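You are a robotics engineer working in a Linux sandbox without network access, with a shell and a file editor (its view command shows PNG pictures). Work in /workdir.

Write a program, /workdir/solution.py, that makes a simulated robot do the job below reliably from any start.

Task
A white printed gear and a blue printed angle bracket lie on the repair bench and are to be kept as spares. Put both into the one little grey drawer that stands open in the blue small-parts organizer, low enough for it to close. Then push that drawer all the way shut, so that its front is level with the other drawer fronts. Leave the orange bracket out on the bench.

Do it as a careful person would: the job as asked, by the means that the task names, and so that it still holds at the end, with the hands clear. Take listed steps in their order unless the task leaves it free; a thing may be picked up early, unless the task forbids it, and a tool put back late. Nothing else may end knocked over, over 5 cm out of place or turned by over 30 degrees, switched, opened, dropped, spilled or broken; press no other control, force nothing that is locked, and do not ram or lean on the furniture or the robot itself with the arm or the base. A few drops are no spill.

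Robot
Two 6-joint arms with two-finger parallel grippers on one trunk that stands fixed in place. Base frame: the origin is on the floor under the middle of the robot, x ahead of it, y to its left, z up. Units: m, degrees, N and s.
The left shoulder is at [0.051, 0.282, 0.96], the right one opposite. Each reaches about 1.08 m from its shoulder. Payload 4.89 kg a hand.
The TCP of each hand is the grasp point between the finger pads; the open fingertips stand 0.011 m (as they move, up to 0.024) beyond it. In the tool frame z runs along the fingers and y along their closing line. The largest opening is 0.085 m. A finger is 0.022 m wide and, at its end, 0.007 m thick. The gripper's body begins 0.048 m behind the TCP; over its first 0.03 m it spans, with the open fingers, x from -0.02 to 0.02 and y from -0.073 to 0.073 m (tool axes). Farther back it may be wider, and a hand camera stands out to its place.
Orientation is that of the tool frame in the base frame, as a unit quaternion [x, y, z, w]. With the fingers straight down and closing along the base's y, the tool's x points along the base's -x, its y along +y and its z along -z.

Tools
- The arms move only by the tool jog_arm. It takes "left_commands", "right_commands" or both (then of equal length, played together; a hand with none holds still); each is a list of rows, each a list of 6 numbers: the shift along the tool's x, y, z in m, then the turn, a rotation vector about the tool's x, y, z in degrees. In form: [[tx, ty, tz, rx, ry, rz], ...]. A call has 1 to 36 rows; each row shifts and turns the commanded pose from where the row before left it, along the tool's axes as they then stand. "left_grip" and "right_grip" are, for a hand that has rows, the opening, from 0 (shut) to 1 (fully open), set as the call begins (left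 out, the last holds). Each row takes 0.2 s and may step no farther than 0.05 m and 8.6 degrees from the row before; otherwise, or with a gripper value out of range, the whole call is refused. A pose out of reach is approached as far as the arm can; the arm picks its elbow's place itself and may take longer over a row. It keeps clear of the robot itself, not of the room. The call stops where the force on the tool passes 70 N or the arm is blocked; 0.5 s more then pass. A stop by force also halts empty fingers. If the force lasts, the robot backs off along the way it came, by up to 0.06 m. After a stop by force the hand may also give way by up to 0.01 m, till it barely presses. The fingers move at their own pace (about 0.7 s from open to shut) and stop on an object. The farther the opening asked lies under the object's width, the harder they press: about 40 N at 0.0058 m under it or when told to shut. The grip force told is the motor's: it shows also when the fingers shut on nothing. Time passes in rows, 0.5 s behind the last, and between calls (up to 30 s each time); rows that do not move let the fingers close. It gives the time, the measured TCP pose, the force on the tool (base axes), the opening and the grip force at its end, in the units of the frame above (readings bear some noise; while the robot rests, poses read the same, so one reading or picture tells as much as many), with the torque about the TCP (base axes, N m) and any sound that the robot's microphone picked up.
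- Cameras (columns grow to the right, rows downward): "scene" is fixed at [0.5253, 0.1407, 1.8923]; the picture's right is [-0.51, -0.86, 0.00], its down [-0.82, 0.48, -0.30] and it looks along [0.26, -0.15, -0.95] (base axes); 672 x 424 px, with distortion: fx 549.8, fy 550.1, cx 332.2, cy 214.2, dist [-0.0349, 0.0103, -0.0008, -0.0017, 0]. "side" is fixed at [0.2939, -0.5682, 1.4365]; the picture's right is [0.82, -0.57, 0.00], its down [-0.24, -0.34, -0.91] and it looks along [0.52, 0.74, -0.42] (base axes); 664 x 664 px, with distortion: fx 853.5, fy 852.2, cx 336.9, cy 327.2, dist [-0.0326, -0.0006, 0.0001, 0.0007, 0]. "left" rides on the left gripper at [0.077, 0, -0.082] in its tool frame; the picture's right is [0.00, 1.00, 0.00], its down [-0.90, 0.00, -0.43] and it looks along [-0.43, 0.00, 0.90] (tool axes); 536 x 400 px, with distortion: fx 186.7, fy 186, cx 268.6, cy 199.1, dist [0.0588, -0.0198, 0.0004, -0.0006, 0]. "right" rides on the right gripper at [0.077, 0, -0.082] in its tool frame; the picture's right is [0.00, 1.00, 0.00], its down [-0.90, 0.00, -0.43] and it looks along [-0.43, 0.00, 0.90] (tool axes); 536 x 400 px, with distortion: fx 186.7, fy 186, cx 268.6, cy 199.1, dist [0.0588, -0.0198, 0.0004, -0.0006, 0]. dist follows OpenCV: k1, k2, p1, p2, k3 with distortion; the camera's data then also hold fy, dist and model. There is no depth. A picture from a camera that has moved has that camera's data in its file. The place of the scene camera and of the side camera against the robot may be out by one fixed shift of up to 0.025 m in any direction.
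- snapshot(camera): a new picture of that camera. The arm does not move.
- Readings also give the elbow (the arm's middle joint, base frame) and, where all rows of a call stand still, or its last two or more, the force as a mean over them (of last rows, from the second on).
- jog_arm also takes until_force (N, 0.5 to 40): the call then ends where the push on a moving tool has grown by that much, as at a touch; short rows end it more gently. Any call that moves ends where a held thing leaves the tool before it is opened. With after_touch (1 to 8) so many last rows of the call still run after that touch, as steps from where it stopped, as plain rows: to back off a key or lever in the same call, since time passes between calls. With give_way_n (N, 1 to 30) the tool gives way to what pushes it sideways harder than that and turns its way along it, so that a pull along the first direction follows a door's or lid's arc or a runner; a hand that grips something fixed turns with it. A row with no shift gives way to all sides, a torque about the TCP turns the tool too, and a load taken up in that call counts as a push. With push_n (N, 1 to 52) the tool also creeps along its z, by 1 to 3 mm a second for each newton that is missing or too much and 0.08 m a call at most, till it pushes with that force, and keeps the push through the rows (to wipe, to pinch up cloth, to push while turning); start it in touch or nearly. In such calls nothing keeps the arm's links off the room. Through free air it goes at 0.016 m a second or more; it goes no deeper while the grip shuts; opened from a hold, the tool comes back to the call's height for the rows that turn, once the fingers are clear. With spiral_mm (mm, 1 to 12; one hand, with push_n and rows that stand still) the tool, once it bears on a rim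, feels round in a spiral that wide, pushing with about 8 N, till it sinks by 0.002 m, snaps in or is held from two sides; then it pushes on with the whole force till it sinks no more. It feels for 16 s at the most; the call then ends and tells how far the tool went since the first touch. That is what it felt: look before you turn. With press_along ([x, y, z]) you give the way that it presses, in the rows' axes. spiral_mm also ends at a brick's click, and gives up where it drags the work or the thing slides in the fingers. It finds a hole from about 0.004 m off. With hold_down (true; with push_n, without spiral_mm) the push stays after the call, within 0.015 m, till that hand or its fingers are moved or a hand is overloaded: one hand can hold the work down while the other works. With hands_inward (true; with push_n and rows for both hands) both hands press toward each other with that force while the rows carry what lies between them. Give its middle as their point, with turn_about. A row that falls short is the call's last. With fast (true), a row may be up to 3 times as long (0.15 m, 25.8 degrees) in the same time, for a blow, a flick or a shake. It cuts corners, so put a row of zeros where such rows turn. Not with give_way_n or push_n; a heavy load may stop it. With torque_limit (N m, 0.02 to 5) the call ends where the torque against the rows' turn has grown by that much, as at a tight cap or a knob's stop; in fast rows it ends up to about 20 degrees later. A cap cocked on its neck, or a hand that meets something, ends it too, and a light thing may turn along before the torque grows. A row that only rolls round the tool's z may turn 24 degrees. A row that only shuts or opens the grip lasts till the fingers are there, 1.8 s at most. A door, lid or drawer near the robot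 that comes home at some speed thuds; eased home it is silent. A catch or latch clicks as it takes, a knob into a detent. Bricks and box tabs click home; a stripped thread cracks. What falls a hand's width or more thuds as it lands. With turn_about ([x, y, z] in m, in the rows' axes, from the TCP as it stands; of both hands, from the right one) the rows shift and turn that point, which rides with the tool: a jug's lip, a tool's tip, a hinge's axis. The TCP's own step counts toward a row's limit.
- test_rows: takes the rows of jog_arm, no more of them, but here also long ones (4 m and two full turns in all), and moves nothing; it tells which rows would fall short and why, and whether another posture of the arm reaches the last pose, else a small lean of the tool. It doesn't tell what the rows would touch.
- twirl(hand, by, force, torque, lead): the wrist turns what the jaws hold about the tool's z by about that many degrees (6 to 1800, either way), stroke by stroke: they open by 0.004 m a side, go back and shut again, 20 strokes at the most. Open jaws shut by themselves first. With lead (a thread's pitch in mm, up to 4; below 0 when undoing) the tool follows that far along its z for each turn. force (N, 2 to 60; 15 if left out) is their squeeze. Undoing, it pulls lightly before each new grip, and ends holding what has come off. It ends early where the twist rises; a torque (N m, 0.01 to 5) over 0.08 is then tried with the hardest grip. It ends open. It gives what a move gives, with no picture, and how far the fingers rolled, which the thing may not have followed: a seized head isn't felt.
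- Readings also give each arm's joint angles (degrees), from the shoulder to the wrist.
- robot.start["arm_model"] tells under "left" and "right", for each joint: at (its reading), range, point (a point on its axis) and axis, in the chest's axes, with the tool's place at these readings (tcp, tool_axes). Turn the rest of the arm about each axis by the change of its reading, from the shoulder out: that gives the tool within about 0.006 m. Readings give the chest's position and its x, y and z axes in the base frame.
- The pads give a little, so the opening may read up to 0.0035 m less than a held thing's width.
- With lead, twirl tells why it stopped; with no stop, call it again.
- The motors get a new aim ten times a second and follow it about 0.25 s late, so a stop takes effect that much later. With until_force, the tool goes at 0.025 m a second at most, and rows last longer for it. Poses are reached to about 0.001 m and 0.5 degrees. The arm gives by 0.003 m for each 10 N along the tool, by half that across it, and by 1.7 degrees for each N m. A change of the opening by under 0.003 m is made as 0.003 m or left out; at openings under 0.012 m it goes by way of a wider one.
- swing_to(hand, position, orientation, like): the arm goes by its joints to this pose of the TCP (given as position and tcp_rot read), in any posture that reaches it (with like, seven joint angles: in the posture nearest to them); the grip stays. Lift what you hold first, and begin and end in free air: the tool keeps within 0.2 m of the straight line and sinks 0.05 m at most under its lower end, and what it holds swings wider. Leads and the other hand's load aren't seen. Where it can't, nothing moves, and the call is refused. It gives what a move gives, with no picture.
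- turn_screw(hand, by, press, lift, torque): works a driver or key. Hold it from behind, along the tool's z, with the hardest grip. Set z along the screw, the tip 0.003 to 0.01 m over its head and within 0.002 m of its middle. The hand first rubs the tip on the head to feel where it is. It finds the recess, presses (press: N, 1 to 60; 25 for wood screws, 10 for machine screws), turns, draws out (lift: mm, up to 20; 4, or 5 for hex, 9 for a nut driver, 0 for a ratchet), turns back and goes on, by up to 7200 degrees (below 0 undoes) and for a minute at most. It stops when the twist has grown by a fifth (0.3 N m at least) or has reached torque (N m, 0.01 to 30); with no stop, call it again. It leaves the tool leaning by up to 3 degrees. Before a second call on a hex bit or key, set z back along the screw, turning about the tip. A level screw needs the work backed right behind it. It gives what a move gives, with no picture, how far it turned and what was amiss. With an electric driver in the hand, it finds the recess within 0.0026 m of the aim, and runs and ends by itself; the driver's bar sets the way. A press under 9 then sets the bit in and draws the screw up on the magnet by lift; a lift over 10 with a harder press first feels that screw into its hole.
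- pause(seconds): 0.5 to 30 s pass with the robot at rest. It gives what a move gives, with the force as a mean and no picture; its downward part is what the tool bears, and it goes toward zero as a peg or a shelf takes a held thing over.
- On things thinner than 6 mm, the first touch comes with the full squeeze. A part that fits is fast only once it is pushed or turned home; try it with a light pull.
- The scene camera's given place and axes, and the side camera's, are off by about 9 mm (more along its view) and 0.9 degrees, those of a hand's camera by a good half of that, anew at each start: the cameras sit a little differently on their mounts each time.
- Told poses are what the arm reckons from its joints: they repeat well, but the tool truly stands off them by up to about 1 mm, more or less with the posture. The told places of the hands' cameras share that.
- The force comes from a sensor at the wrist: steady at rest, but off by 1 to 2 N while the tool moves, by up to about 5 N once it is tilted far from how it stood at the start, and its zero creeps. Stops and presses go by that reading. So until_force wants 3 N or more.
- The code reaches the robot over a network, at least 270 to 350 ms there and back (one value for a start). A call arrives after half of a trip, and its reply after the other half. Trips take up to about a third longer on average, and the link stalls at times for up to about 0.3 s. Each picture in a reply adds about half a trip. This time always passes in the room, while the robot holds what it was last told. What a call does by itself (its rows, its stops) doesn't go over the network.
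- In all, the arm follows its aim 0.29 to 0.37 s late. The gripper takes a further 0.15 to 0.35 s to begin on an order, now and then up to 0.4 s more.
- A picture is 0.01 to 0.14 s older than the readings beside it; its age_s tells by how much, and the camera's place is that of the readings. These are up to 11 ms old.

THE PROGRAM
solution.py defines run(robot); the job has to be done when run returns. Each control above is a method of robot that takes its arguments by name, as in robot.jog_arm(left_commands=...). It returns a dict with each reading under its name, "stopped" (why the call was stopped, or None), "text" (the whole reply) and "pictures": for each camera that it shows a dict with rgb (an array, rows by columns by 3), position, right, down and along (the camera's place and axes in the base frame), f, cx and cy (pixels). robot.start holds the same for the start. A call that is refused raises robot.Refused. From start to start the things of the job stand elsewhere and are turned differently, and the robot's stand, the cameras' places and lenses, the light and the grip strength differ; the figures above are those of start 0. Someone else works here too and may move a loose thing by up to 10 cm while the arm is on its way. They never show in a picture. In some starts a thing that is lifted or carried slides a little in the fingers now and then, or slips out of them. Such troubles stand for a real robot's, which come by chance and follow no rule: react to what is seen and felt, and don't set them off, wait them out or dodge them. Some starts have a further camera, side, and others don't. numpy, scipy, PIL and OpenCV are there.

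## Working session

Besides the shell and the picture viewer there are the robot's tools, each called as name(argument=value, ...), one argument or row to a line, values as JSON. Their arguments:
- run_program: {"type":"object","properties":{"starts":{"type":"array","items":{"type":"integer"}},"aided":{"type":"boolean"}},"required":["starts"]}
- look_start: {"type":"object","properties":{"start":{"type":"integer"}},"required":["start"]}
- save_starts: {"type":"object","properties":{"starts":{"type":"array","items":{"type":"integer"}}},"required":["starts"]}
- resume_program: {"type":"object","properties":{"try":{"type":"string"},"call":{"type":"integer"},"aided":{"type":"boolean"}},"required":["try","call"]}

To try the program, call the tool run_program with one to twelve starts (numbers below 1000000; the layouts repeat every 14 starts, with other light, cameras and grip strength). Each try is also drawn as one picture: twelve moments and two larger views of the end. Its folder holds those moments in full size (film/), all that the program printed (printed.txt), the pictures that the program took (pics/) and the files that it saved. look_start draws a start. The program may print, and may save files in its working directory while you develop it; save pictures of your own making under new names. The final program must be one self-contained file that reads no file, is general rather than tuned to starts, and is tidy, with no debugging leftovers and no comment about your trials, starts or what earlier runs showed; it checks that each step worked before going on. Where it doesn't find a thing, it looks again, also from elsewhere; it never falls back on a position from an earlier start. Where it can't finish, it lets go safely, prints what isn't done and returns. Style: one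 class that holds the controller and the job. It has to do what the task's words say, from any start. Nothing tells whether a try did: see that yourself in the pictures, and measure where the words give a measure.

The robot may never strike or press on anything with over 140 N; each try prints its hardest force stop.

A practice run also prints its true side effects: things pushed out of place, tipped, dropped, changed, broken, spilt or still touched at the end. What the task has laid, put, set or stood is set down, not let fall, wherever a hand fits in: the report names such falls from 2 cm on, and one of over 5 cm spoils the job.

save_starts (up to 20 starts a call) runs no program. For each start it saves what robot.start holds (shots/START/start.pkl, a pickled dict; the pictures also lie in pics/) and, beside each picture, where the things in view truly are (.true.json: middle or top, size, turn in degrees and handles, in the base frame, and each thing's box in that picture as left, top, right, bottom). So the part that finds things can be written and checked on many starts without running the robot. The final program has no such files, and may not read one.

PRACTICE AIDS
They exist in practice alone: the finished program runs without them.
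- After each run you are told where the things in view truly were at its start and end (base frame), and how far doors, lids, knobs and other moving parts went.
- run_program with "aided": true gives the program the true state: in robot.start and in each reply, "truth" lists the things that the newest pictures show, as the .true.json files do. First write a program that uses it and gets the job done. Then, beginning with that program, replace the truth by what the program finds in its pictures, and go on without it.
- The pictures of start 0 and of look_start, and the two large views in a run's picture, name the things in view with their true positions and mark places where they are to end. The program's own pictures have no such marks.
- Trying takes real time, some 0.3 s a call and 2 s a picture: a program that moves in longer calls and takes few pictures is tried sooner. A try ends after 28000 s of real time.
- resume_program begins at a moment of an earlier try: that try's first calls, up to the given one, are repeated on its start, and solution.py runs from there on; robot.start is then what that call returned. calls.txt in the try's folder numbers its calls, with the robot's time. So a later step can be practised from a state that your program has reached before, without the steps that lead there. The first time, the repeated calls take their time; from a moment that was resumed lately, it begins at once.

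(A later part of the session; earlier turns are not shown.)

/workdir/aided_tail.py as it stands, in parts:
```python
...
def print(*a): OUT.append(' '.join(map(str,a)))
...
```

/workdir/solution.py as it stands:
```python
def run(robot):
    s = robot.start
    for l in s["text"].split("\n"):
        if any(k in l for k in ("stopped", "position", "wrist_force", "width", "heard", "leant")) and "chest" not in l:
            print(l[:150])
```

View /workdir/v/m1.png

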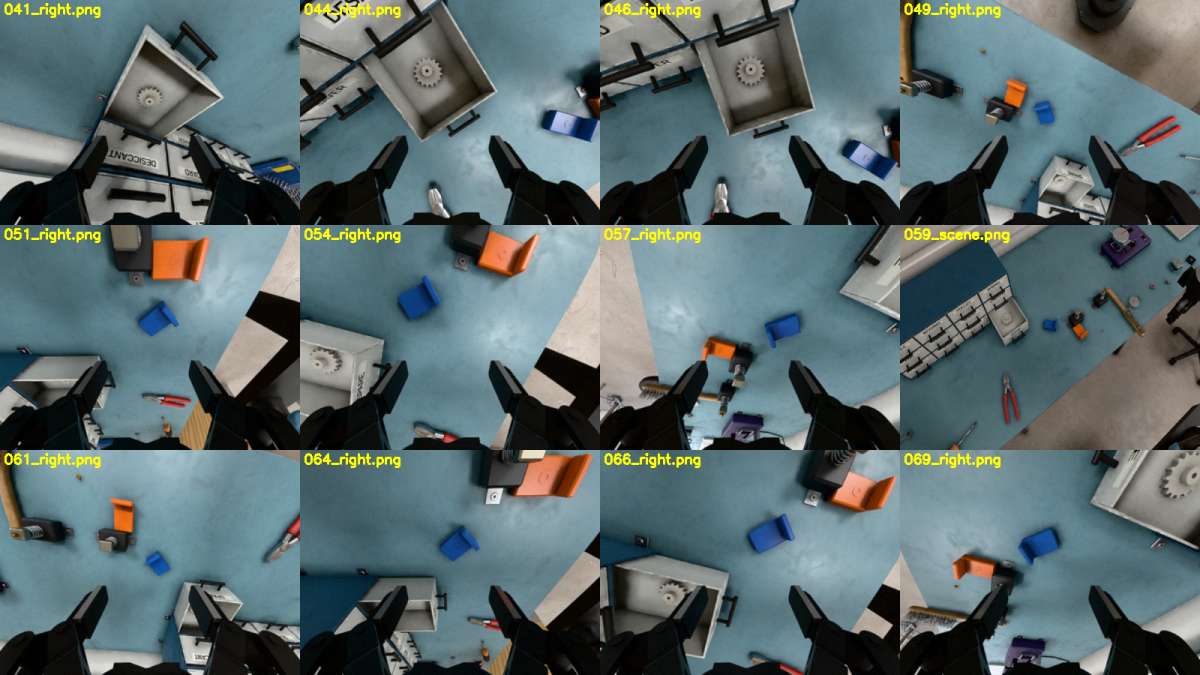

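resume_program(
  try="runs/026_start50002",
  call=25,
)

```text
start 50002: the program ran to its end; ended at 65 s after 0 calls; force stops 0; side effects: none; picture: runs/028_start50002/film.png
truly, at the start (base frame, m): printed gear middle [0.625, -0.071, 0.909], turned 139.0 degrees; spare compartment top [0.934, -0.004, 0.908], turned -90.0 degrees; printed bracket middle [0.717, -0.164, 0.918], turned -140.0 degrees; spare drawer middle [0.947, -0.004, 0.925], slid to 0.13 (shut 0.0, open 0.16); pliers middle [0.668, 0.142, 0.908], turned -20.0 degrees; printed bracket middle [0.697, -0.25, 0.918], turned 180.0 degrees
truly, at the end (base frame, m): printed gear middle [0.928, -0.003, 0.917], turned 140.0 degrees; spare compartment top [0.934, -0.004, 0.908], turned -90.0 degrees; printed bracket middle [0.717, -0.164, 0.918], turned -140.0 degrees; spare drawer middle [0.947, -0.004, 0.925], slid to 0.13 (shut 0.0, open 0.16); desiccant canister middle [1.035, -0.029, 1.001], turned 3.0 degrees; desiccant canister middle [1.042, 0.021, 1.001], turned 75.0 degrees; desiccant drawer middle [1.077, -0.004, 0.995], slid to 0.0 (shut 0.0, open 0.16); spring drawer middle [1.077, -0.004, 1.065], slid to 0.0 (shut 0.0, open 0.16); bed spring middle [1.086, 0.039, 1.058], turned 47.0 degrees; board drawer middle [1.077, 0.132, 0.995], slid to 0.0 (shut 0.0, open 0.16); saver drawer middle [1.077, 0.132, 0.925], slid to 0.0 (shut 0.0, open 0.16); pulley drawer middle [1.077, 0.132, 1.065], slid to 0.0 (shut 0.0, open 0.16); ear saver strip middle [1.064, 0.166, 0.913], turned 179.0 degrees; pliers middle [0.668, 0.142, 0.908], turned -20.0 degrees; thumbwheel drawer middle [1.077, 0.268, 0.995], slid to 0.0 (shut 0.0, open 0.16); gear drawer middle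 [1.077, 0.268, 0.925], slid to 0.0 (shut 0.0, open 0.16)
truly, parts that move: spare drawer slides from 0 (shut) to 160 (open) mm: 130 at the start, 130 to 130 on the way, 130 at the end; spring drawer slides from 0 (shut) to 160 (open) mm: 0 at the start, 0 to 0 on the way, 0 at the end; pulley drawer slides from 0 (shut) to 160 (open) mm: 0 at the start, 0 to 0 on the way, 0 at the end; desiccant drawer slides from 0 (shut) to 160 (open) mm: 0 at the start, 0 to 0 on the way, 0 at the end; board drawer slides from 0 (shut) to 160 (open) mm: 0 at the start, 0 to 0 on the way, 0 at the end; saver drawer slides from 0 (shut) to 160 (open) mm: 0 at the start, 0 to 0 on the way, 0 at the end; bearing drawer slides from 0 (shut) to 160 (open) mm: 0 at the start, 0 to 0 on the way, 0 at the end; thumbwheel drawer slides from 0 (shut) to 160 (open) mm: 0 at the start, 0 to 0 on the way, 0 at the end
left_position: [0.4603, 0.4197, 1.23]
left_wrist_force: [0.9, 0.0, 0.0]
left_width: 0.0851
right_position: [0.9166, -0.003, 0.9762]
right_wrist_force: [-0.3, 0.0, 0.0]
right_width: 0.0
stopped in row 12 (right hand): the held thing left the tool; the commanded pose is now the measured one
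```

resume_program(
  try="runs/026_start50012",
  call=25,
)

```text
start 50012: the program ran to its end; ended at 66 s after 0 calls; force stops 0; side effects: none; picture: runs/029_start50012/film.png
truly, at the start (base frame, m): printed gear middle [0.603, 0.037, 0.909], turned 14.0 degrees; spare compartment top [0.934, 0.146, 0.908], turned -90.0 degrees; printed bracket middle [0.698, 0.0, 0.918], turned 69.0 degrees; spare drawer middle [0.947, 0.146, 0.925], slid to 0.13 (shut 0.0, open 0.16); printed bracket middle [0.62, -0.1, 0.918], turned -180.0 degrees; wire brush middle [0.643, -0.333, 0.918], turned 178.0 degrees; pliers middle [0.668, 0.293, 0.908], turned -20.0 degrees
truly, at the end (base frame, m): printed gear middle [0.93, 0.147, 0.917], turned 45.0 degrees; spare compartment top [0.934, 0.146, 0.908], turned -90.0 degrees; printed bracket middle [0.698, 0.0, 0.918], turned 69.0 degrees; spare drawer middle [0.947, 0.146, 0.925], slid to 0.13 (shut 0.0, open 0.16); desiccant canister middle [1.035, 0.122, 1.001], turned 3.0 degrees; desiccant drawer middle [1.077, 0.146, 0.995], slid to 0.0 (shut 0.0, open 0.16); spring drawer middle [1.077, 0.146, 1.065], slid to 0.0 (shut 0.0, open 0.16); bed spring middle [1.08, 0.103, 1.058], turned 70.0 degrees; board drawer middle [1.077, 0.282, 0.995], slid to 0.0 (shut 0.0, open 0.16); saver drawer middle [1.077, 0.282, 0.925], slid to 0.0 (shut 0.0, open 0.16); pulley drawer middle [1.077, 0.282, 1.065], slid to 0.0 (shut 0.0, open 0.16); pliers middle [0.668, 0.293, 0.908], turned -20.0 degrees; thumbwheel drawer middle [1.077, 0.418, 0.995], slid to 0.0 (shut 0.0, open 0.16); gear drawer middle [1.077, 0.418, 0.925], slid to 0.0 (shut 0.0, open 0.16); bearing drawer middle [1.077, 0.418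, 1.065], slid to 0.0 (shut 0.0, open 0.16); wire brush middle [0.643, -0.333, 0.918], turned 178.0 degrees
truly, parts that move: spare drawer slides from 0 (shut) to 160 (open) mm: 130 at the start, 130 to 130 on the way, 130 at the end; spring drawer slides from 0 (shut) to 160 (open) mm: 0 at the start, 0 to 0 on the way, 0 at the end; desiccant drawer slides from 0 (shut) to 160 (open) mm: 0 at the start, 0 to 0 on the way, 0 at the end; pulley drawer slides from 0 (shut) to 160 (open) mm: 0 at the start, 0 to 0 on the way, 0 at the end; board drawer slides from 0 (shut) to 160 (open) mm: 0 at the start, 0 to 0 on the way, 0 at the end; saver drawer slides from 0 (shut) to 160 (open) mm: 0 at the start, 0 to 0 on the way, 0 at the end; bearing drawer slides from 0 (shut) to 160 (open) mm: 0 at the start, 0 to 0 on the way, 0 at the end; thumbwheel drawer slides from 0 (shut) to 160 (open) mm: 0 at the start, 0 to 0 on the way, 0 at the end
left_position: [0.9239, 0.1469, 0.9627]
left_wrist_force: [0.6, -1.4, 0.6]
left_width: 0.0
right_position: [0.4598, -0.4197, 1.2303]
right_wrist_force: [0.3, -0.2, -0.5]
right_width: 0.0851
stopped in row 15 (left hand): the held thing left the tool; the commanded pose is now the measured one
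```

```bash
cd /workdir; cp main.py solution.py; cmp solution.py main_final1.py && echo restored
```

```text
restored
```

run_program(
  starts=[50013,50014,70001,70013],
)

```text
start 50013: the program ran to its end; ended at 222 s after 85 calls; force stops 0; side effects: none; picture: runs/030_start50013/film.png
truly, at the start (base frame, m): printed gear middle [0.729, -0.127, 0.909], turned 66.0 degrees; spare compartment top [0.934, -0.054, 0.908], turned -90.0 degrees; printed bracket middle [0.644, -0.144, 0.918], turned -119.0 degrees; spare drawer middle [0.947, -0.054, 0.925], slid to 0.13 (shut 0.0, open 0.16); pliers middle [0.668, 0.092, 0.908], turned -20.0 degrees; printed bracket middle [0.698, -0.3, 0.918], turned 180.0 degrees; cross screwdriver middle [0.65, 0.35, 0.915], turned -75.0 degrees; wire brush middle [0.643, -0.533, 0.918], turned 178.0 degrees
truly, at the end (base frame, m): printed gear middle [1.072, -0.056, 0.917], turned 50.0 degrees; spare compartment top [1.064, -0.054, 0.908], turned -90.0 degrees; printed bracket middle [1.014, -0.039, 0.926], turned -90.0 degrees; spare drawer middle [1.077, -0.054, 0.925], slid to -0.0 (shut 0.0, open 0.16); wire brush middle [0.643, -0.533, 0.918], turned 178.0 degrees; cross screwdriver middle [0.65, 0.35, 0.915], turned -75.0 degrees; hex key set middle [0.65, 0.6, 0.914], turned -90.0 degrees; printed bracket middle [0.698, -0.3, 0.918], turned 180.0 degrees
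truly, parts that move: spare drawer slides from 0 (shut) to 160 (open) mm: 130 at the start, -0 to 130 on the way, -0 at the end; spring drawer slides from 0 (shut) to 160 (open) mm: 0 at the start, 0 to 0 on the way, 0 at the end; desiccant drawer slides from 0 (shut) to 160 (open) mm: 0 at the start, 0 to 0 on the way, 0 at the end; pulley drawer slides from 0 (shut) to 160 (open) mm: 0 at the start, 0 to 0 on the way, 0 at the end; board drawer slides from 0 (shut) to 160 (open) mm: 0 at the start, 0 to 0 on the way, 0 at the end; saver drawer slides from 0 (shut) to 160 (open) mm: 0 at the start, 0 to 0 on the way, 0 at the end; bearing drawer slides from 0 (shut) to 160 (open) mm: 0 at the start, 0 to 0 on the way, 0 at the end; thumbwheel drawer slides from 0 (shut) to 160 (open) mm: 0 at the start, 0 to 0 on the way, 0 at the end
Done: the gear and the bracket are in the drawer, and it is shut.

start 50014: the program ran to its end; ended at 353 s after 130 calls; force stops 0; side effects: none; picture: runs/030_start50014/film.png
truly, at the start (base frame, m): printed gear middle [0.833, 0.243, 0.909], turned 92.0 degrees; spare compartment top [1.084, 0.296, 0.908], turned -90.0 degrees; printed bracket middle [0.8, -0.149, 0.918], turned 173.0 degrees; spare drawer middle [1.097, 0.296, 0.925], slid to 0.13 (shut 0.0, open 0.16)
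truly, at the end (base frame, m): printed gear middle [1.218, 0.296, 0.917], turned 106.0 degrees; spare compartment top [1.214, 0.296, 0.908], turned -90.0 degrees; printed bracket middle [1.231, 0.296, 0.922], turned -179.0 degrees; spare drawer middle [1.227, 0.296, 0.925], slid to -0.0 (shut 0.0, open 0.16); belt pulley middle [0.77, -0.46, 0.908], turned 180.0 degrees
truly, parts that move: spare drawer slides from 0 (shut) to 160 (open) mm: 130 at the start, -0 to 130 on the way, -0 at the end; spring drawer slides from 0 (shut) to 160 (open) mm: 0 at the start, 0 to 0 on the way, 0 at the end; desiccant drawer slides from 0 (shut) to 160 (open) mm: 0 at the start, 0 to 0 on the way, 0 at the end; pulley drawer slides from 0 (shut) to 160 (open) mm: 0 at the start, 0 to 0 on the way, 0 at the end; board drawer slides from 0 (shut) to 160 (open) mm: 0 at the start, 0 to 0 on the way, 0 at the end; saver drawer slides from 0 (shut) to 160 (open) mm: 0 at the start, 0 to 0 on the way, 0 at the end; bearing drawer slides from 0 (shut) to 160 (open) mm: 0 at the start, 0 to 0 on the way, 0 at the end; thumbwheel drawer slides from 0 (shut) to 160 (open) mm: 0 at the start, 0 to 0 on the way, 0 at the end
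Done: the gear and the bracket are in the drawer, and it is shut.

start 70001: the program ran to its end; ended at 186 s after 72 calls; force stops 0; side effects: none; picture: runs/030_start70001/film.png
truly, at the start (base frame, m): printed gear middle [-0.014, 0.67, 0.909], turned 66.0 degrees; spare compartment top [0.004, 0.984, 0.908], turned 0.0 degrees; printed bracket middle [0.276, 0.68, 0.918], turned -151.0 degrees; spare drawer middle [0.004, 0.997, 0.925], slid to 0.13 (shut 0.0, open 0.16); printed bracket middle [0.189, 0.7, 0.918], turned -90.0 degrees; wire brush middle [0.483, 0.693, 0.918], turned -92.0 degrees
truly, at the end (base frame, m): printed gear middle [0.005, 1.12, 0.917], turned -52.0 degrees; printed bracket middle [0.022, 1.064, 0.926], turned -179.0 degrees; spare drawer middle [0.004, 1.127, 0.925], slid to -0.0 (shut 0.0, open 0.16); wire brush middle [0.483, 0.693, 0.918], turned -92.0 degrees
truly, parts that move: spare drawer slides from 0 (shut) to 160 (open) mm: 130 at the start, -0 to 130 on the way, -0 at the end; spring drawer slides from 0 (shut) to 160 (open) mm: 0 at the start, 0 to 0 on the way, 0 at the end; desiccant drawer slides from 0 (shut) to 160 (open) mm: 0 at the start, 0 to 0 on the way, 0 at the end; pulley drawer slides from 0 (shut) to 160 (open) mm: 0 at the start, 0 to 0 on the way, 0 at the end; board drawer slides from 0 (shut) to 160 (open) mm: 0 at the start, 0 to 0 on the way, 0 at the end; saver drawer slides from 0 (shut) to 160 (open) mm: 0 at the start, 0 to 0 on the way, 0 at the end; bearing drawer slides from 0 (shut) to 160 (open) mm: 0 at the start, 0 to 0 on the way, 0 at the end; thumbwheel drawer slides from 0 (shut) to 160 (open) mm: 0 at the start, 0 to 0 on the way, 0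 at the end
Done: the gear and the bracket are in the drawer, and it is shut.

start 70013: the program ran to its end; ended at 181 s after 72 calls; force stops 0; side effects: none; picture: runs/030_start70013/film.png
truly, at the start (base frame, m): printed gear middle [0.525, 0.568, 0.909], turned 158.0 degrees; spare compartment top [0.663, 0.728, 0.908], turned -45.0 degrees; printed bracket middle [0.494, 0.449, 0.918], turned 46.0 degrees; spare drawer middle [0.672, 0.738, 0.925], slid to 0.13 (shut 0.0, open 0.16); pliers middle [0.372, 0.644, 0.908], turned 25.0 degrees; printed bracket middle [0.607, 0.325, 0.918], turned -135.0 degrees
truly, at the end (base frame, m): printed gear middle [0.76, 0.823, 0.917], turned 174.0 degrees; printed bracket middle [0.73, 0.774, 0.926], turned 136.0 degrees; spare drawer middle [0.764, 0.83, 0.925], slid to -0.0 (shut 0.0, open 0.16); printed bracket middle [0.607, 0.325, 0.918], turned -135.0 degrees; pliers middle [0.372, 0.644, 0.908], turned 25.0 degrees; new brass nozzle middle [0.693, 0.283, 0.904], turned -135.0 degrees
truly, parts that move: spare drawer slides from 0 (shut) to 160 (open) mm: 130 at the start, -0 to 130 on the way, -0 at the end; spring drawer slides from 0 (shut) to 160 (open) mm: 0 at the start, 0 to 0 on the way, 0 at the end; desiccant drawer slides from 0 (shut) to 160 (open) mm: 0 at the start, 0 to 0 on the way, 0 at the end; pulley drawer slides from 0 (shut) to 160 (open) mm: 0 at the start, 0 to 0 on the way, 0 at the end; board drawer slides from 0 (shut) to 160 (open) mm: 0 at the start, 0 to 0 on the way, 0 at the end; saver drawer slides from 0 (shut) to 160 (open) mm: 0 at the start, 0 to 0 on the way, 0 at the end; bearing drawer slides from 0 (shut) to 160 (open) mm: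 0 at the start, 0 to 0 on the way, 0 at the end; thumbwheel drawer slides from 0 (shut) to 160 (open) mm: 0 at the start, 0 to 0 on the way, 0 at the end
Done: the gear and the bracket are in the drawer, and it is shut.
```

```bash
cd /workdir && cmp main.py solution.py && echo same; ls runs/030_start50014; ls runs/030_start50014/pics | head -100; cat runs/030_start50014/printed.txt; cat mont2.py
```

```text
same
calls.txt
film
film.png
pics
printed.txt
solution.py
000_left.json
000_left.png
000_right.json
000_right.png
000_scene.json
000_scene.png
000_side.json
000_side.png
004_left.json
004_left.png
007_left.json
007_left.png
009_left.json
009_left.png
012_left.json
012_left.png
014_left.json
014_left.png
017_left.json
017_left.png
020_left.json
020_left.png
023_left.json
023_left.png
029_left.json
029_left.png
032_left.json
032_left.png
035_left.json
035_left.png
038_left.json
038_left.png
041_left.json
041_left.png
047_left.json
047_left.png
053_left.json
053_left.png
056_left.json
056_left.png
058_left.json
058_left.png
061_left.json
061_left.png
067_left.json
067_left.png
079_left.json
079_left.png
081_left.json
081_left.png
083_left.json
083_left.png
086_left.json
086_left.png
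088_left.json
088_left.png
091_left.json
091_left.png
093_left.json
093_left.png
098_left.json
098_left.png
104_left.json
104_left.png
107_left.json
107_left.png
109_left.json
109_left.png
111_left.json
111_left.png
116_left.json
116_left.png
122_left.json
122_left.png
124_left.json
124_left.png
126_left.json
126_left.png
128_left.json
128_left.png
133_left.json
133_left.png
144_left.json
144_left.png
146_left.json
146_left.png
148_left.json
148_left.png
160_left.json
160_left.png
162_left.json
162_left.png
Done: the gear and the bracket are in the drawer, and it is shut.
import sys,glob,cv2,numpy as np
run=sys.argv[1]; a,b=int(sys.argv[2]),int(sys.argv[3]); step=int(sys.argv[4]) if len(sys.argv)>4 else 1
fs=[f for f in sorted(glob.glob(f'{run}/pics/*.png')) if a<=int(f.split('/')[-1][:3])<=b][::step]
ims=[]
for f in fs:
    im=cv2.resize(cv2.imread(f),(400,300)); cv2.putText(im,f.split('/')[-1],(5,18),0,0.6,(0,255,255),2); ims.append(im)
while len(ims)%4: ims.append(np.zeros_like(ims[0]))
cv2.imwrite('v/m.png',np.vstack([np.hstack(ims[i:i+4]) for i in range(0,len(ims),4)]))
```

```bash
cd /workdir && cut -c1-200 runs/030_start50014/calls.txt | head -150
```

```text
1 3.5 s jog_arm
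2 7.0 s jog_arm
3 7.4 s snapshot
4 13.7 s jog_arm
5 14.1 s snapshot
6 16.6 s jog_arm
7 16.9 s snapshot
8 19.8 s jog_arm
9 20.1 s snapshot
10 24.5 s jog_arm
11 24.9 s snapshot
12 28.7 s jog_arm
13 29.1 s snapshot
14 31.4 s jog_arm
15 31.8 s snapshot
16 38.1 s jog_arm
17 38.5 s snapshot
18 46.1 s jog_arm
19 50.1 s jog_arm
20 53.3 s jog_arm
21 53.7 s snapshot
22 56.4 s jog_arm
23 58.3 s jog_arm
24 58.6 s snapshot
25 62.2 s jog_arm
26 62.7 s snapshot
27 65.1 s jog_arm
28 65.5 s snapshot
29 71.9 s jog_arm
30 72.3 s snapshot
31 79.3 s jog_arm
32 83.5 s jog_arm
33 86.7 s jog_arm
34 87.1 s snapshot
35 89.3 s jog_arm
36 91.8 s jog_arm
37 93.5 s jog_arm
38 95.4 s jog_arm
39 95.7 s snapshot
40 99.5 s jog_arm
41 99.8 s snapshot
42 102.1 s jog_arm
43 102.4 s snapshot
44 108.8 s jog_arm
45 109.2 s snapshot
46 116.0 s jog_arm
47 120.0 s jog_arm
48 123.3 s jog_arm
49 123.6 s snapshot
50 125.8 s jog_arm
51 128.3 s jog_arm
52 131.6 s jog_arm
53 136.0 s jog_arm
54 138.8 s jog_arm
55 140.6 s jog_arm
56 143.0 s jog_arm
57 150.0 s jog_arm
58 150.3 s snapshot
59 152.4 s jog_arm
60 152.8 s snapshot
61 154.6 s jog_arm
62 154.9 s snapshot
63 161.7 s jog_arm
64 162.1 s snapshot
65 168.4 s jog_arm
66 168.8 s snapshot
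67 170.9 s jog_arm
68 171.3 s snapshot
69 174.2 s jog_arm
70 174.6 s snapshot
71 185.3 s jog_arm
72 189.1 s jog_arm
73 192.3 s jog_arm
74 192.7 s snapshot
75 194.9 s jog_arm
76 197.3 s jog_arm
77 201.5 s jog_arm
78 203.8 s jog_arm
79 204.2 s snapshot
80 209.9 s jog_arm
81 210.3 s snapshot
82 212.8 s jog_arm
83 213.2 s snapshot
84 216.2 s jog_arm
85 216.6 s snapshot
86 230.1 s jog_arm
87 234.0 s jog_arm
88 237.2 s jog_arm
89 237.7 s snapshot
90 239.9 s jog_arm
91 241.8 s jog_arm
92 243.2 s jog_arm
93 245.1 s jog_arm
94 245.4 s snapshot
95 250.0 s jog_arm
96 250.4 s snapshot
97 253.0 s jog_arm
98 253.3 s snapshot
99 255.4 s jog_arm
100 255.8 s snapshot
101 262.5 s jog_arm
102 266.5 s jog_arm
103 269.7 s jog_arm
104 270.1 s snapshot
105 273.0 s jog_arm
106 275.4 s jog_arm
107 278.6 s jog_arm
108 282.4 s jog_arm
109 285.4 s jog_arm
110 287.3 s jog_arm
111 289.6 s jog_arm
112 296.6 s jog_arm
113 297.0 s snapshot
114 299.1 s jog_arm
115 299.5 s snapshot
116 301.3 s jog_arm
117 301.7 s snapshot
118 309.0 s jog_arm
119 313.3 s jog_arm
120 316.2 s jog_arm
121 322.7 s jog_arm
122 325.7 s jog_arm
123 329.2 s jog_arm
124 331.0 s jog_arm
125 333.3 s jog_arm
126 340.2 s jog_arm
127 340.6 s snapshot
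128 347.3 s jog_arm
129 347.6 s snapshot
130 352.8 s jog_arm
```

```bash
cd /workdir && python mont2.py runs/030_start50014 4 67 && cp v/m.png v/m1.png && python mont2.py runs/030_start50014 79 170 && cp v/m.png v/m2.png
```

```text
(no output)
```

View /workdir/v/m1.png

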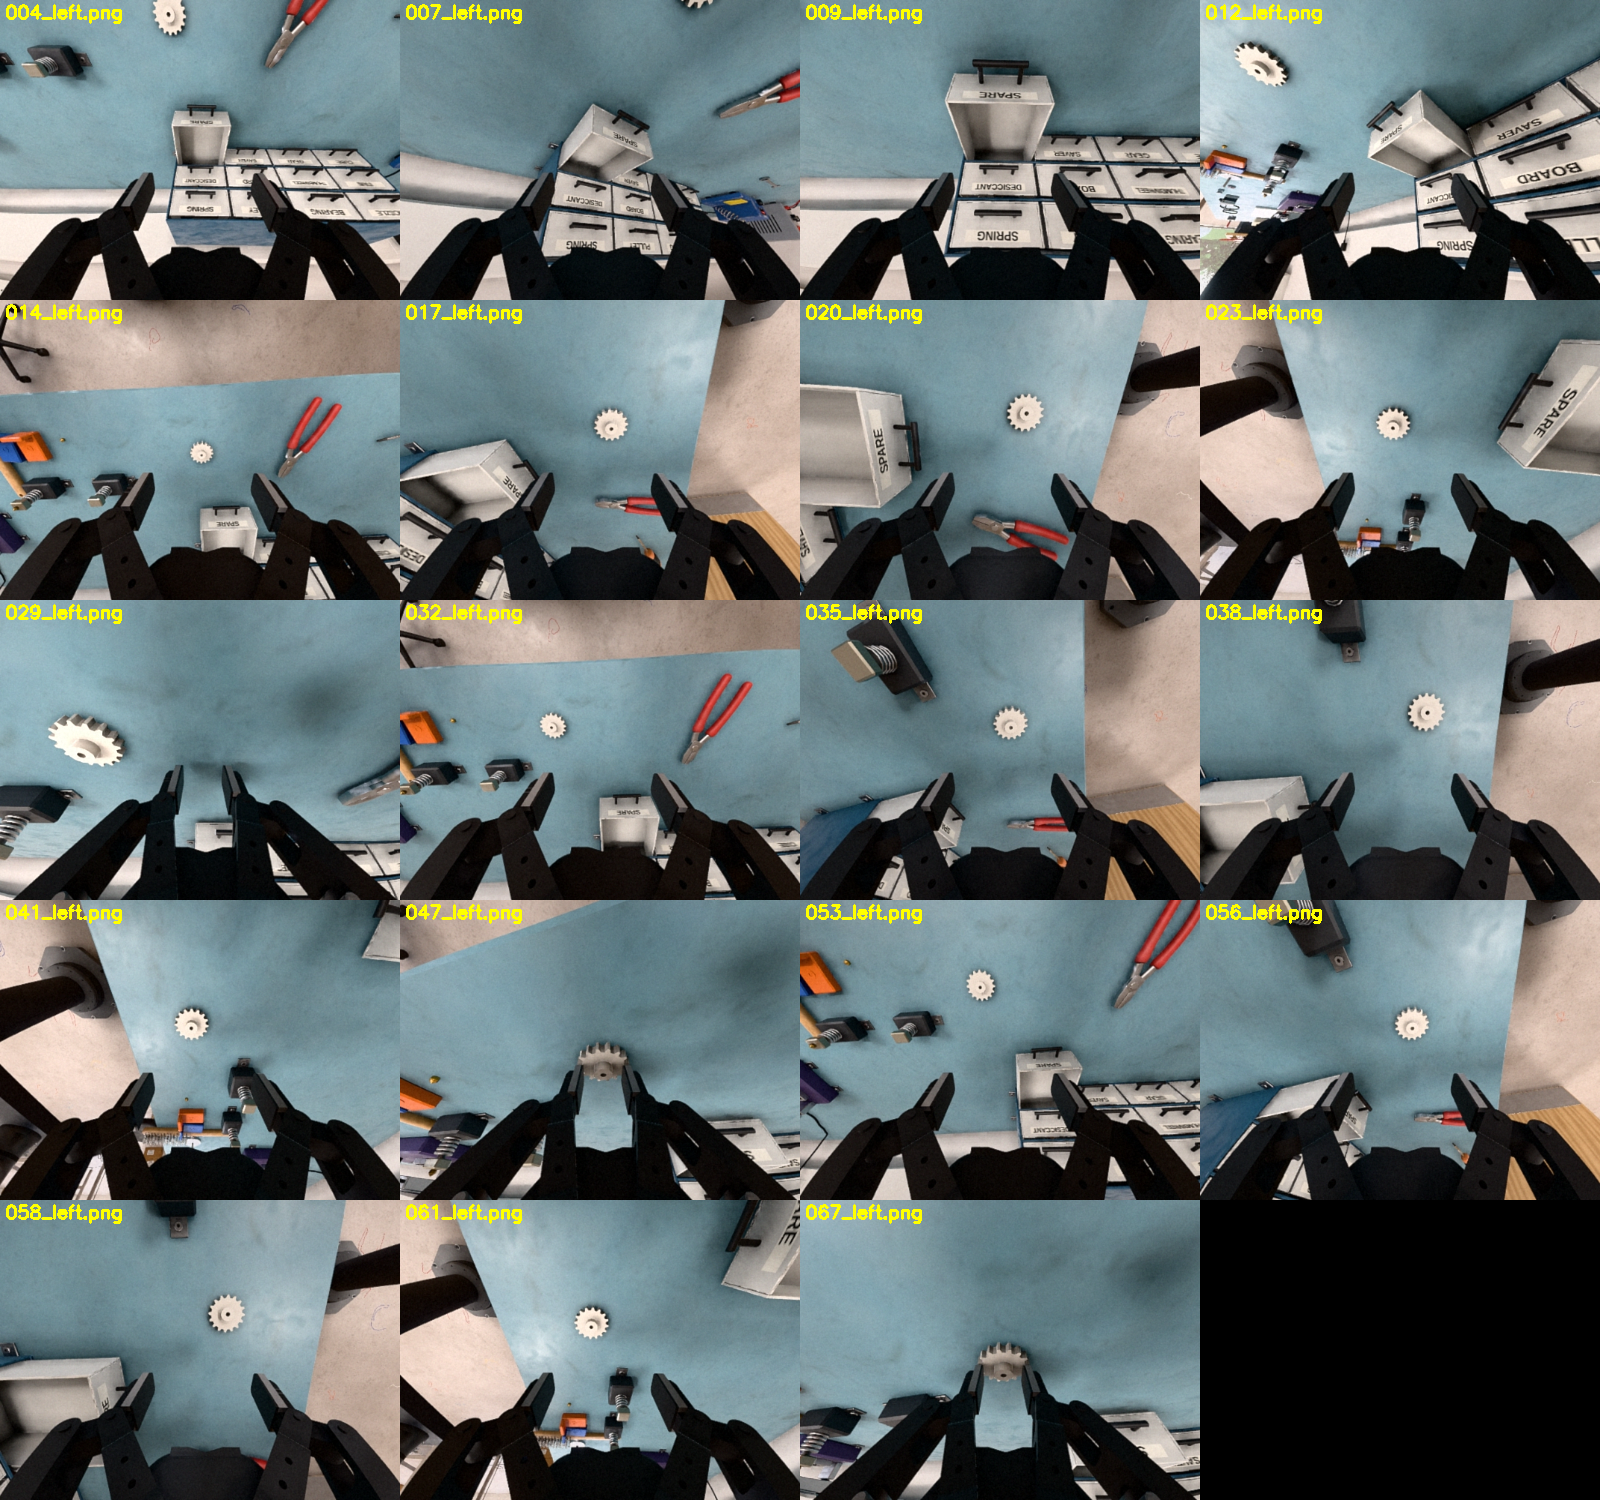

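View /workdir/v/m2.png

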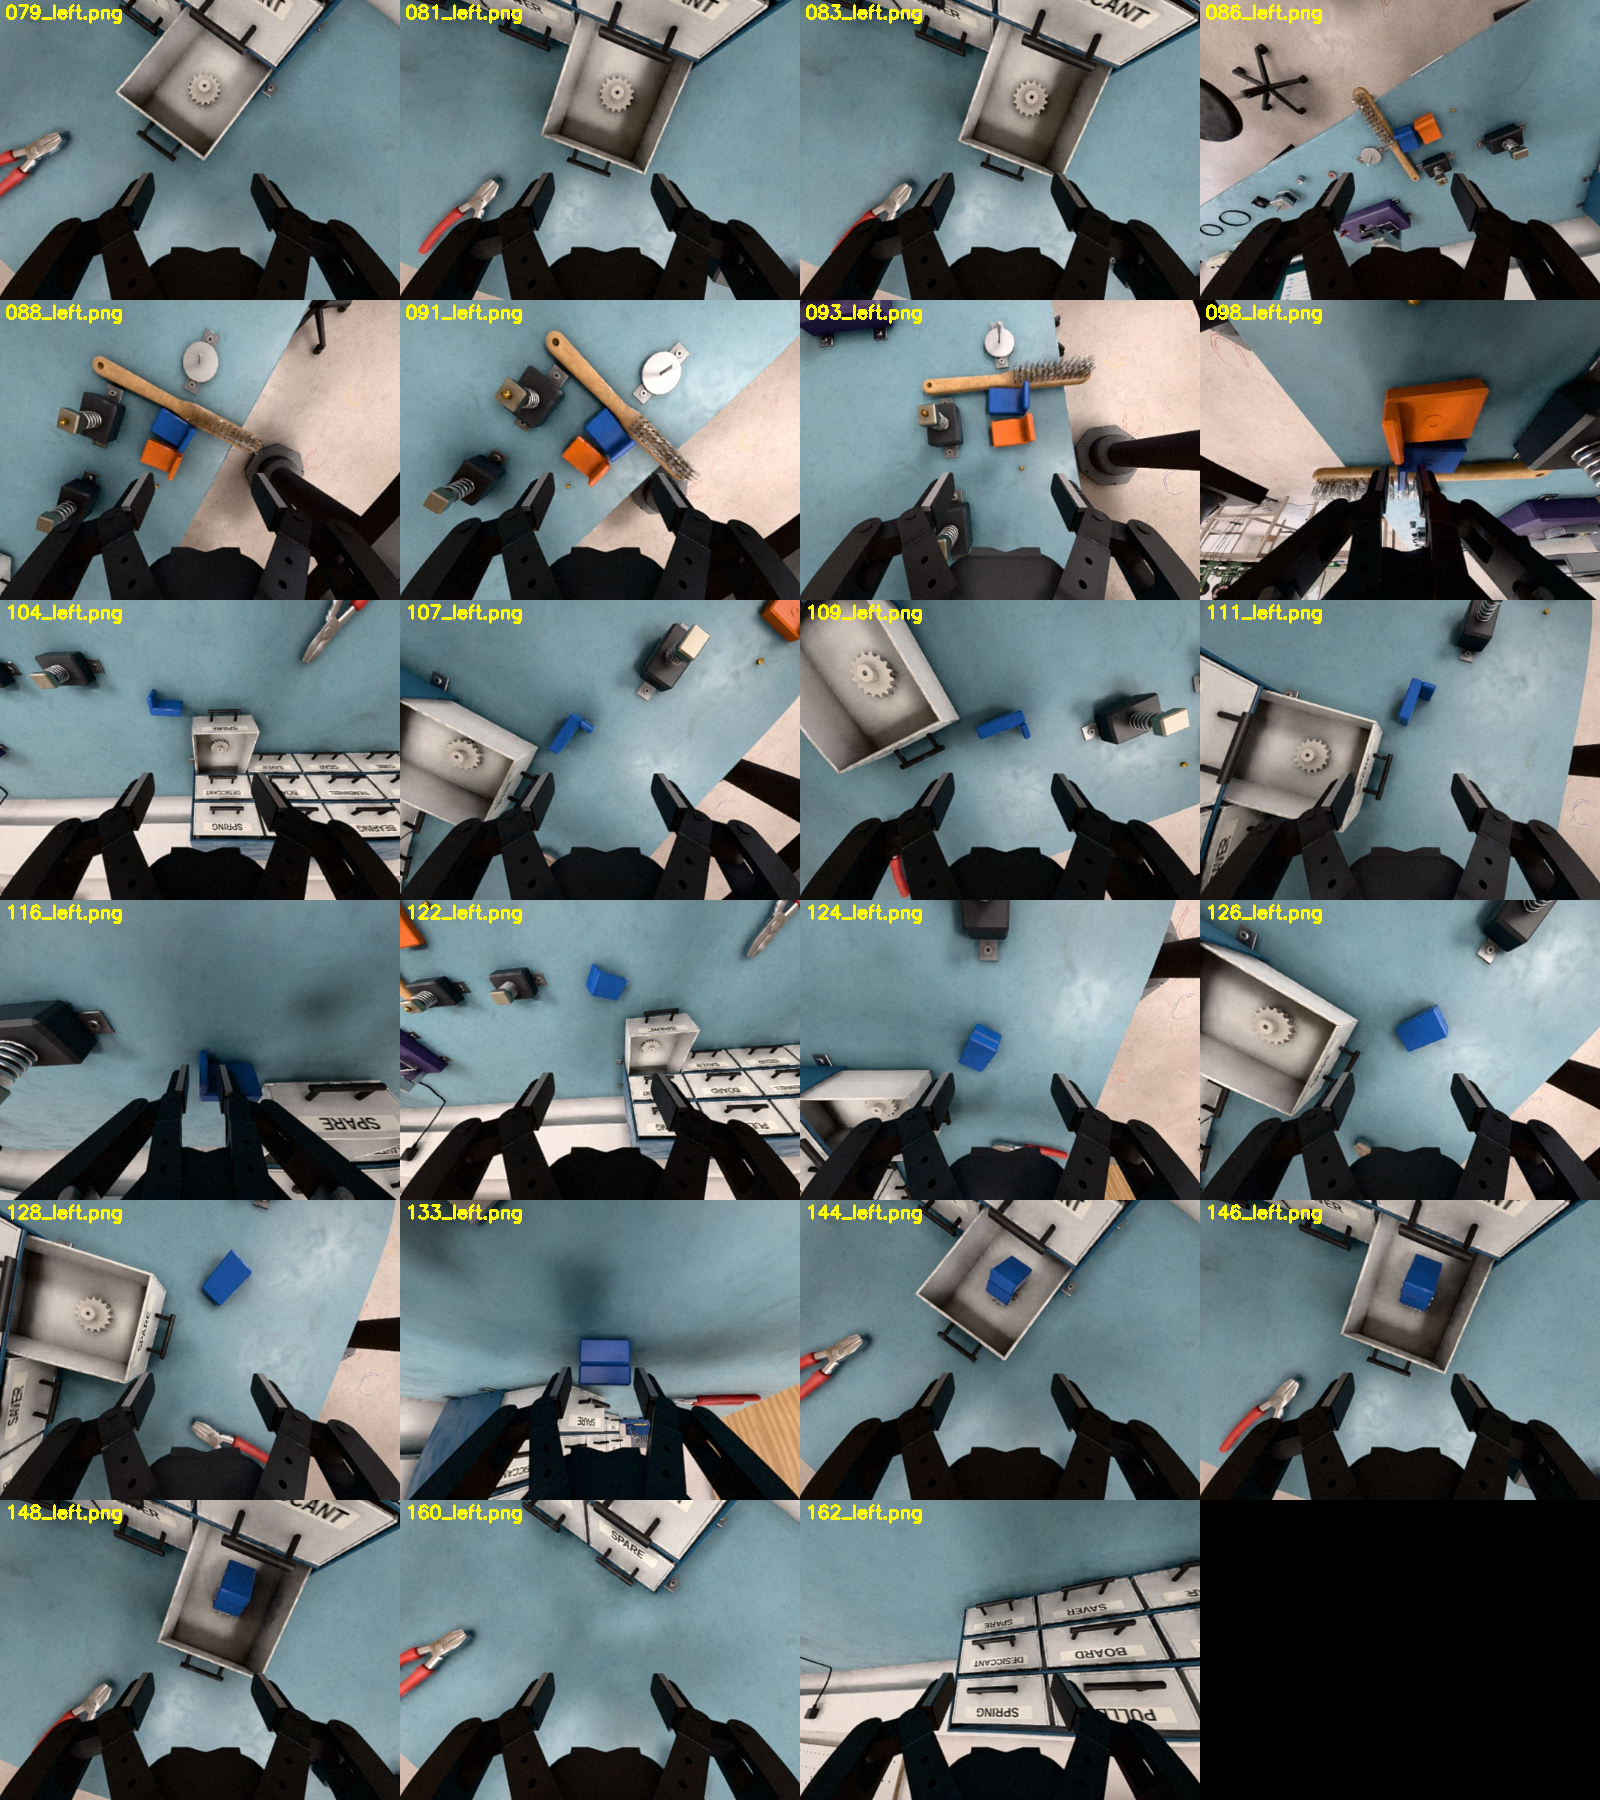

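View /workdir/runs/030_start50014/film.png

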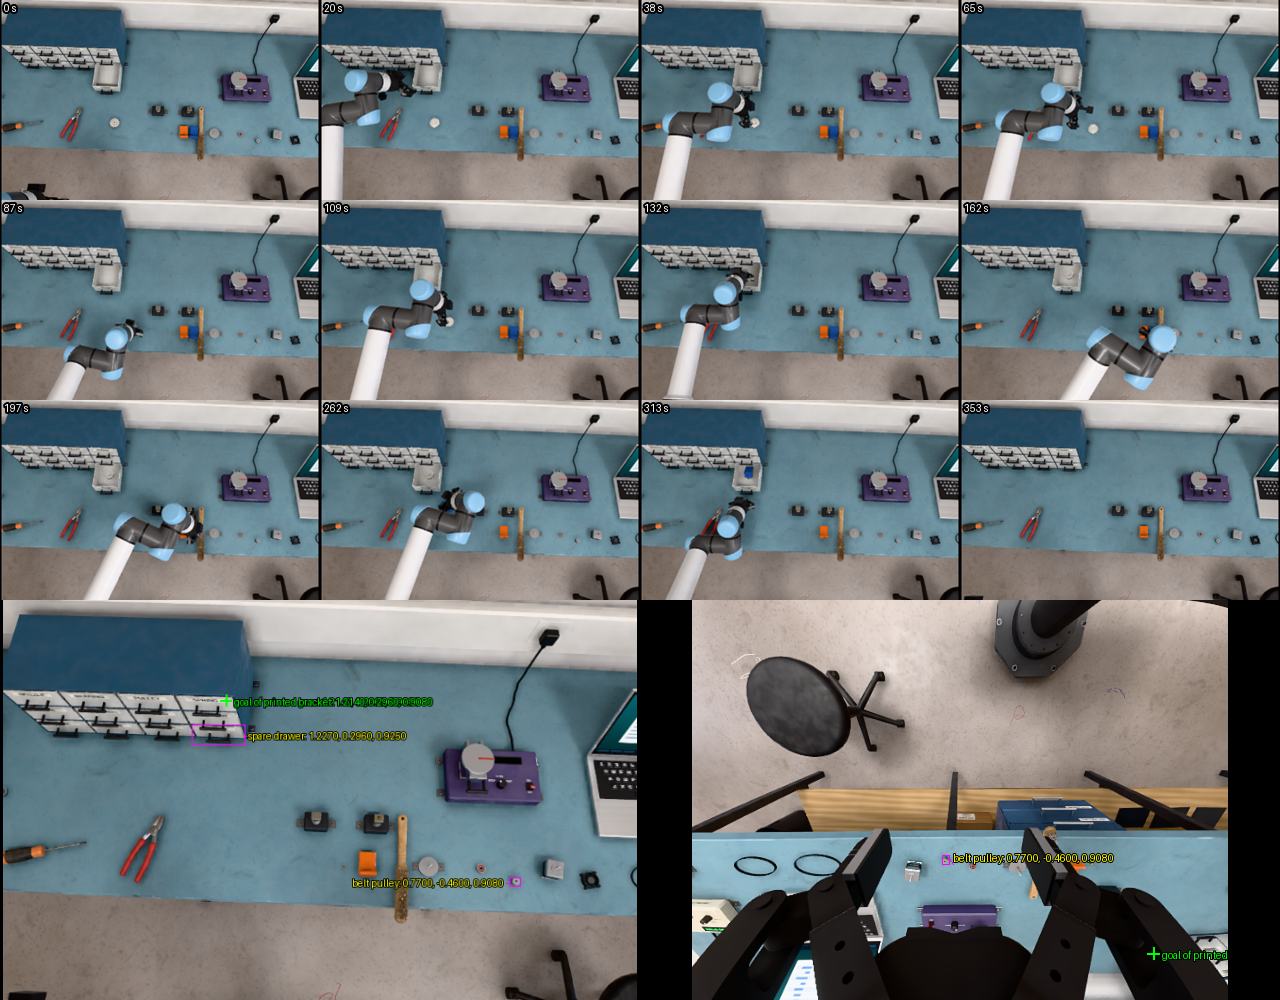

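```bash
cd /workdir && cat > count.py <<'EOF'
import glob,re,os,filecmp
runs=sorted(d for p in ('023','024','026','030') for d in glob.glob(f'runs/{p}_start*'))
for d in runs:
    same=filecmp.cmp(d+'/solution.py','solution.py',shallow=False)
    calls=[l.split()[-1] for l in open(d+'/calls.txt') if l.strip()]
    out=[];n=0
    for c in calls:
        if c=='snapshot': out.append(n);n=0
        else: n+=1
    out.append(n)
    print(d,same,len(calls),' '.join(str(x) for x in out if x!=1),'|',open(d+'/printed.txt').read().strip()[:40])
print(len(runs))
EOF
python count.py; ls runs | sed 's/_start.*//' | uniq -c | tail -12
```

```text
runs/023_start1008 True 72 2 3 8 3 8 9 | Done: the gear and the bracket are in th
runs/023_start1009 True 106 2 3 8 3 4 3 8 3 8 9 | Done: the gear and the bracket are in th
runs/023_start1010 True 85 2 3 8 3 2 3 8 9 | Done: the gear and the bracket are in th
runs/023_start1011 True 72 2 3 8 3 8 9 | Done: the gear and the bracket are in th
runs/023_start1012 True 72 2 3 8 3 8 9 | Done: the gear and the bracket are in th
runs/023_start1013 True 72 2 3 8 3 8 9 | Done: the gear and the bracket are in th
runs/023_start1014 True 85 2 3 2 3 8 3 8 9 | Done: the gear and the bracket are in th
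runs/024_start1015 True 85 2 3 2 3 8 3 8 9 | Done: the gear and the bracket are in th
runs/024_start1016 True 82 2 3 8 3 8 9 | Done: the gear and the bracket are in th
runs/024_start1017 True 72 2 3 8 3 8 9 | Done: the gear and the bracket are in th
runs/024_start1018 True 79 2 2 3 8 3 8 9 | Done: the gear and the bracket are in th
runs/024_start1019 True 79 2 2 3 8 3 8 9 | Done: the gear and the bracket are in th
runs/024_start1020 True 79 2 2 3 8 3 8 9 | Done: the gear and the bracket are in th
runs/024_start1021 True 72 2 3 8 3 8 9 | Done: the gear and the bracket are in th
runs/026_start50001 True 85 2 3 2 3 8 3 8 9 | Done: the gear and the bracket are in th
runs/026_start50002 True 101 2 3 7 3 4 3 8 3 8 9 | Done: the gear and the bracket are in th
runs/026_start50003 True 72 2 3 8 3 8 9 | Done: the gear and the bracket are in th
runs/026_start50004 True 79 2 2 3 8 3 8 9 | Done: the gear and the bracket are in th
runs/026_start50005 True 72 2 3 8 3 8 9 | Done: the gear and the bracket are in th
runs/026_start50006 True 85 2 3 8 3 2 3 8 9 | Done: the gear and the bracket are in th
runs/026_start50007 True 72 2 3 8 3 8 9 | Done: the gear and the bracket are in th
runs/026_start50008 True 72 2 3 8 3 8 9 | Done: the gear and the bracket are in th
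runs/026_start50009 True 85 2 3 2 3 8 3 8 9 | Done: the gear and the bracket are in th
runs/026_start50010 True 72 2 3 8 3 8 9 | Done: the gear and the bracket are in th
runs/026_start50011 True 85 2 3 2 3 8 3 8 9 | Done: the gear and the bracket are in th
runs/026_start50012 True 128 2 3 7 3 8 3 2 3 4 3 8 9 | Done: the gear and the bracket are in th
runs/030_start50013 True 85 2 3 2 3 8 3 8 9 | Done: the gear and the bracket are in th
runs/030_start50014 True 130 2 3 2 3 4 3 8 3 4 3 4 3 8 9 | Done: the gear and the bracket are in th
runs/030_start70001 True 72 2 3 8 3 8 9 | Done: the gear and the bracket are in th
runs/030_start70013 True 72 2 3 8 3 8 9 | Done: the gear and the bracket are in th
30
      8 019
      8 020
      1 021
      6 022
      7 023
      7 024
     12 025
     12 026
      3 027
      1 028
      1 029
      4 030
```

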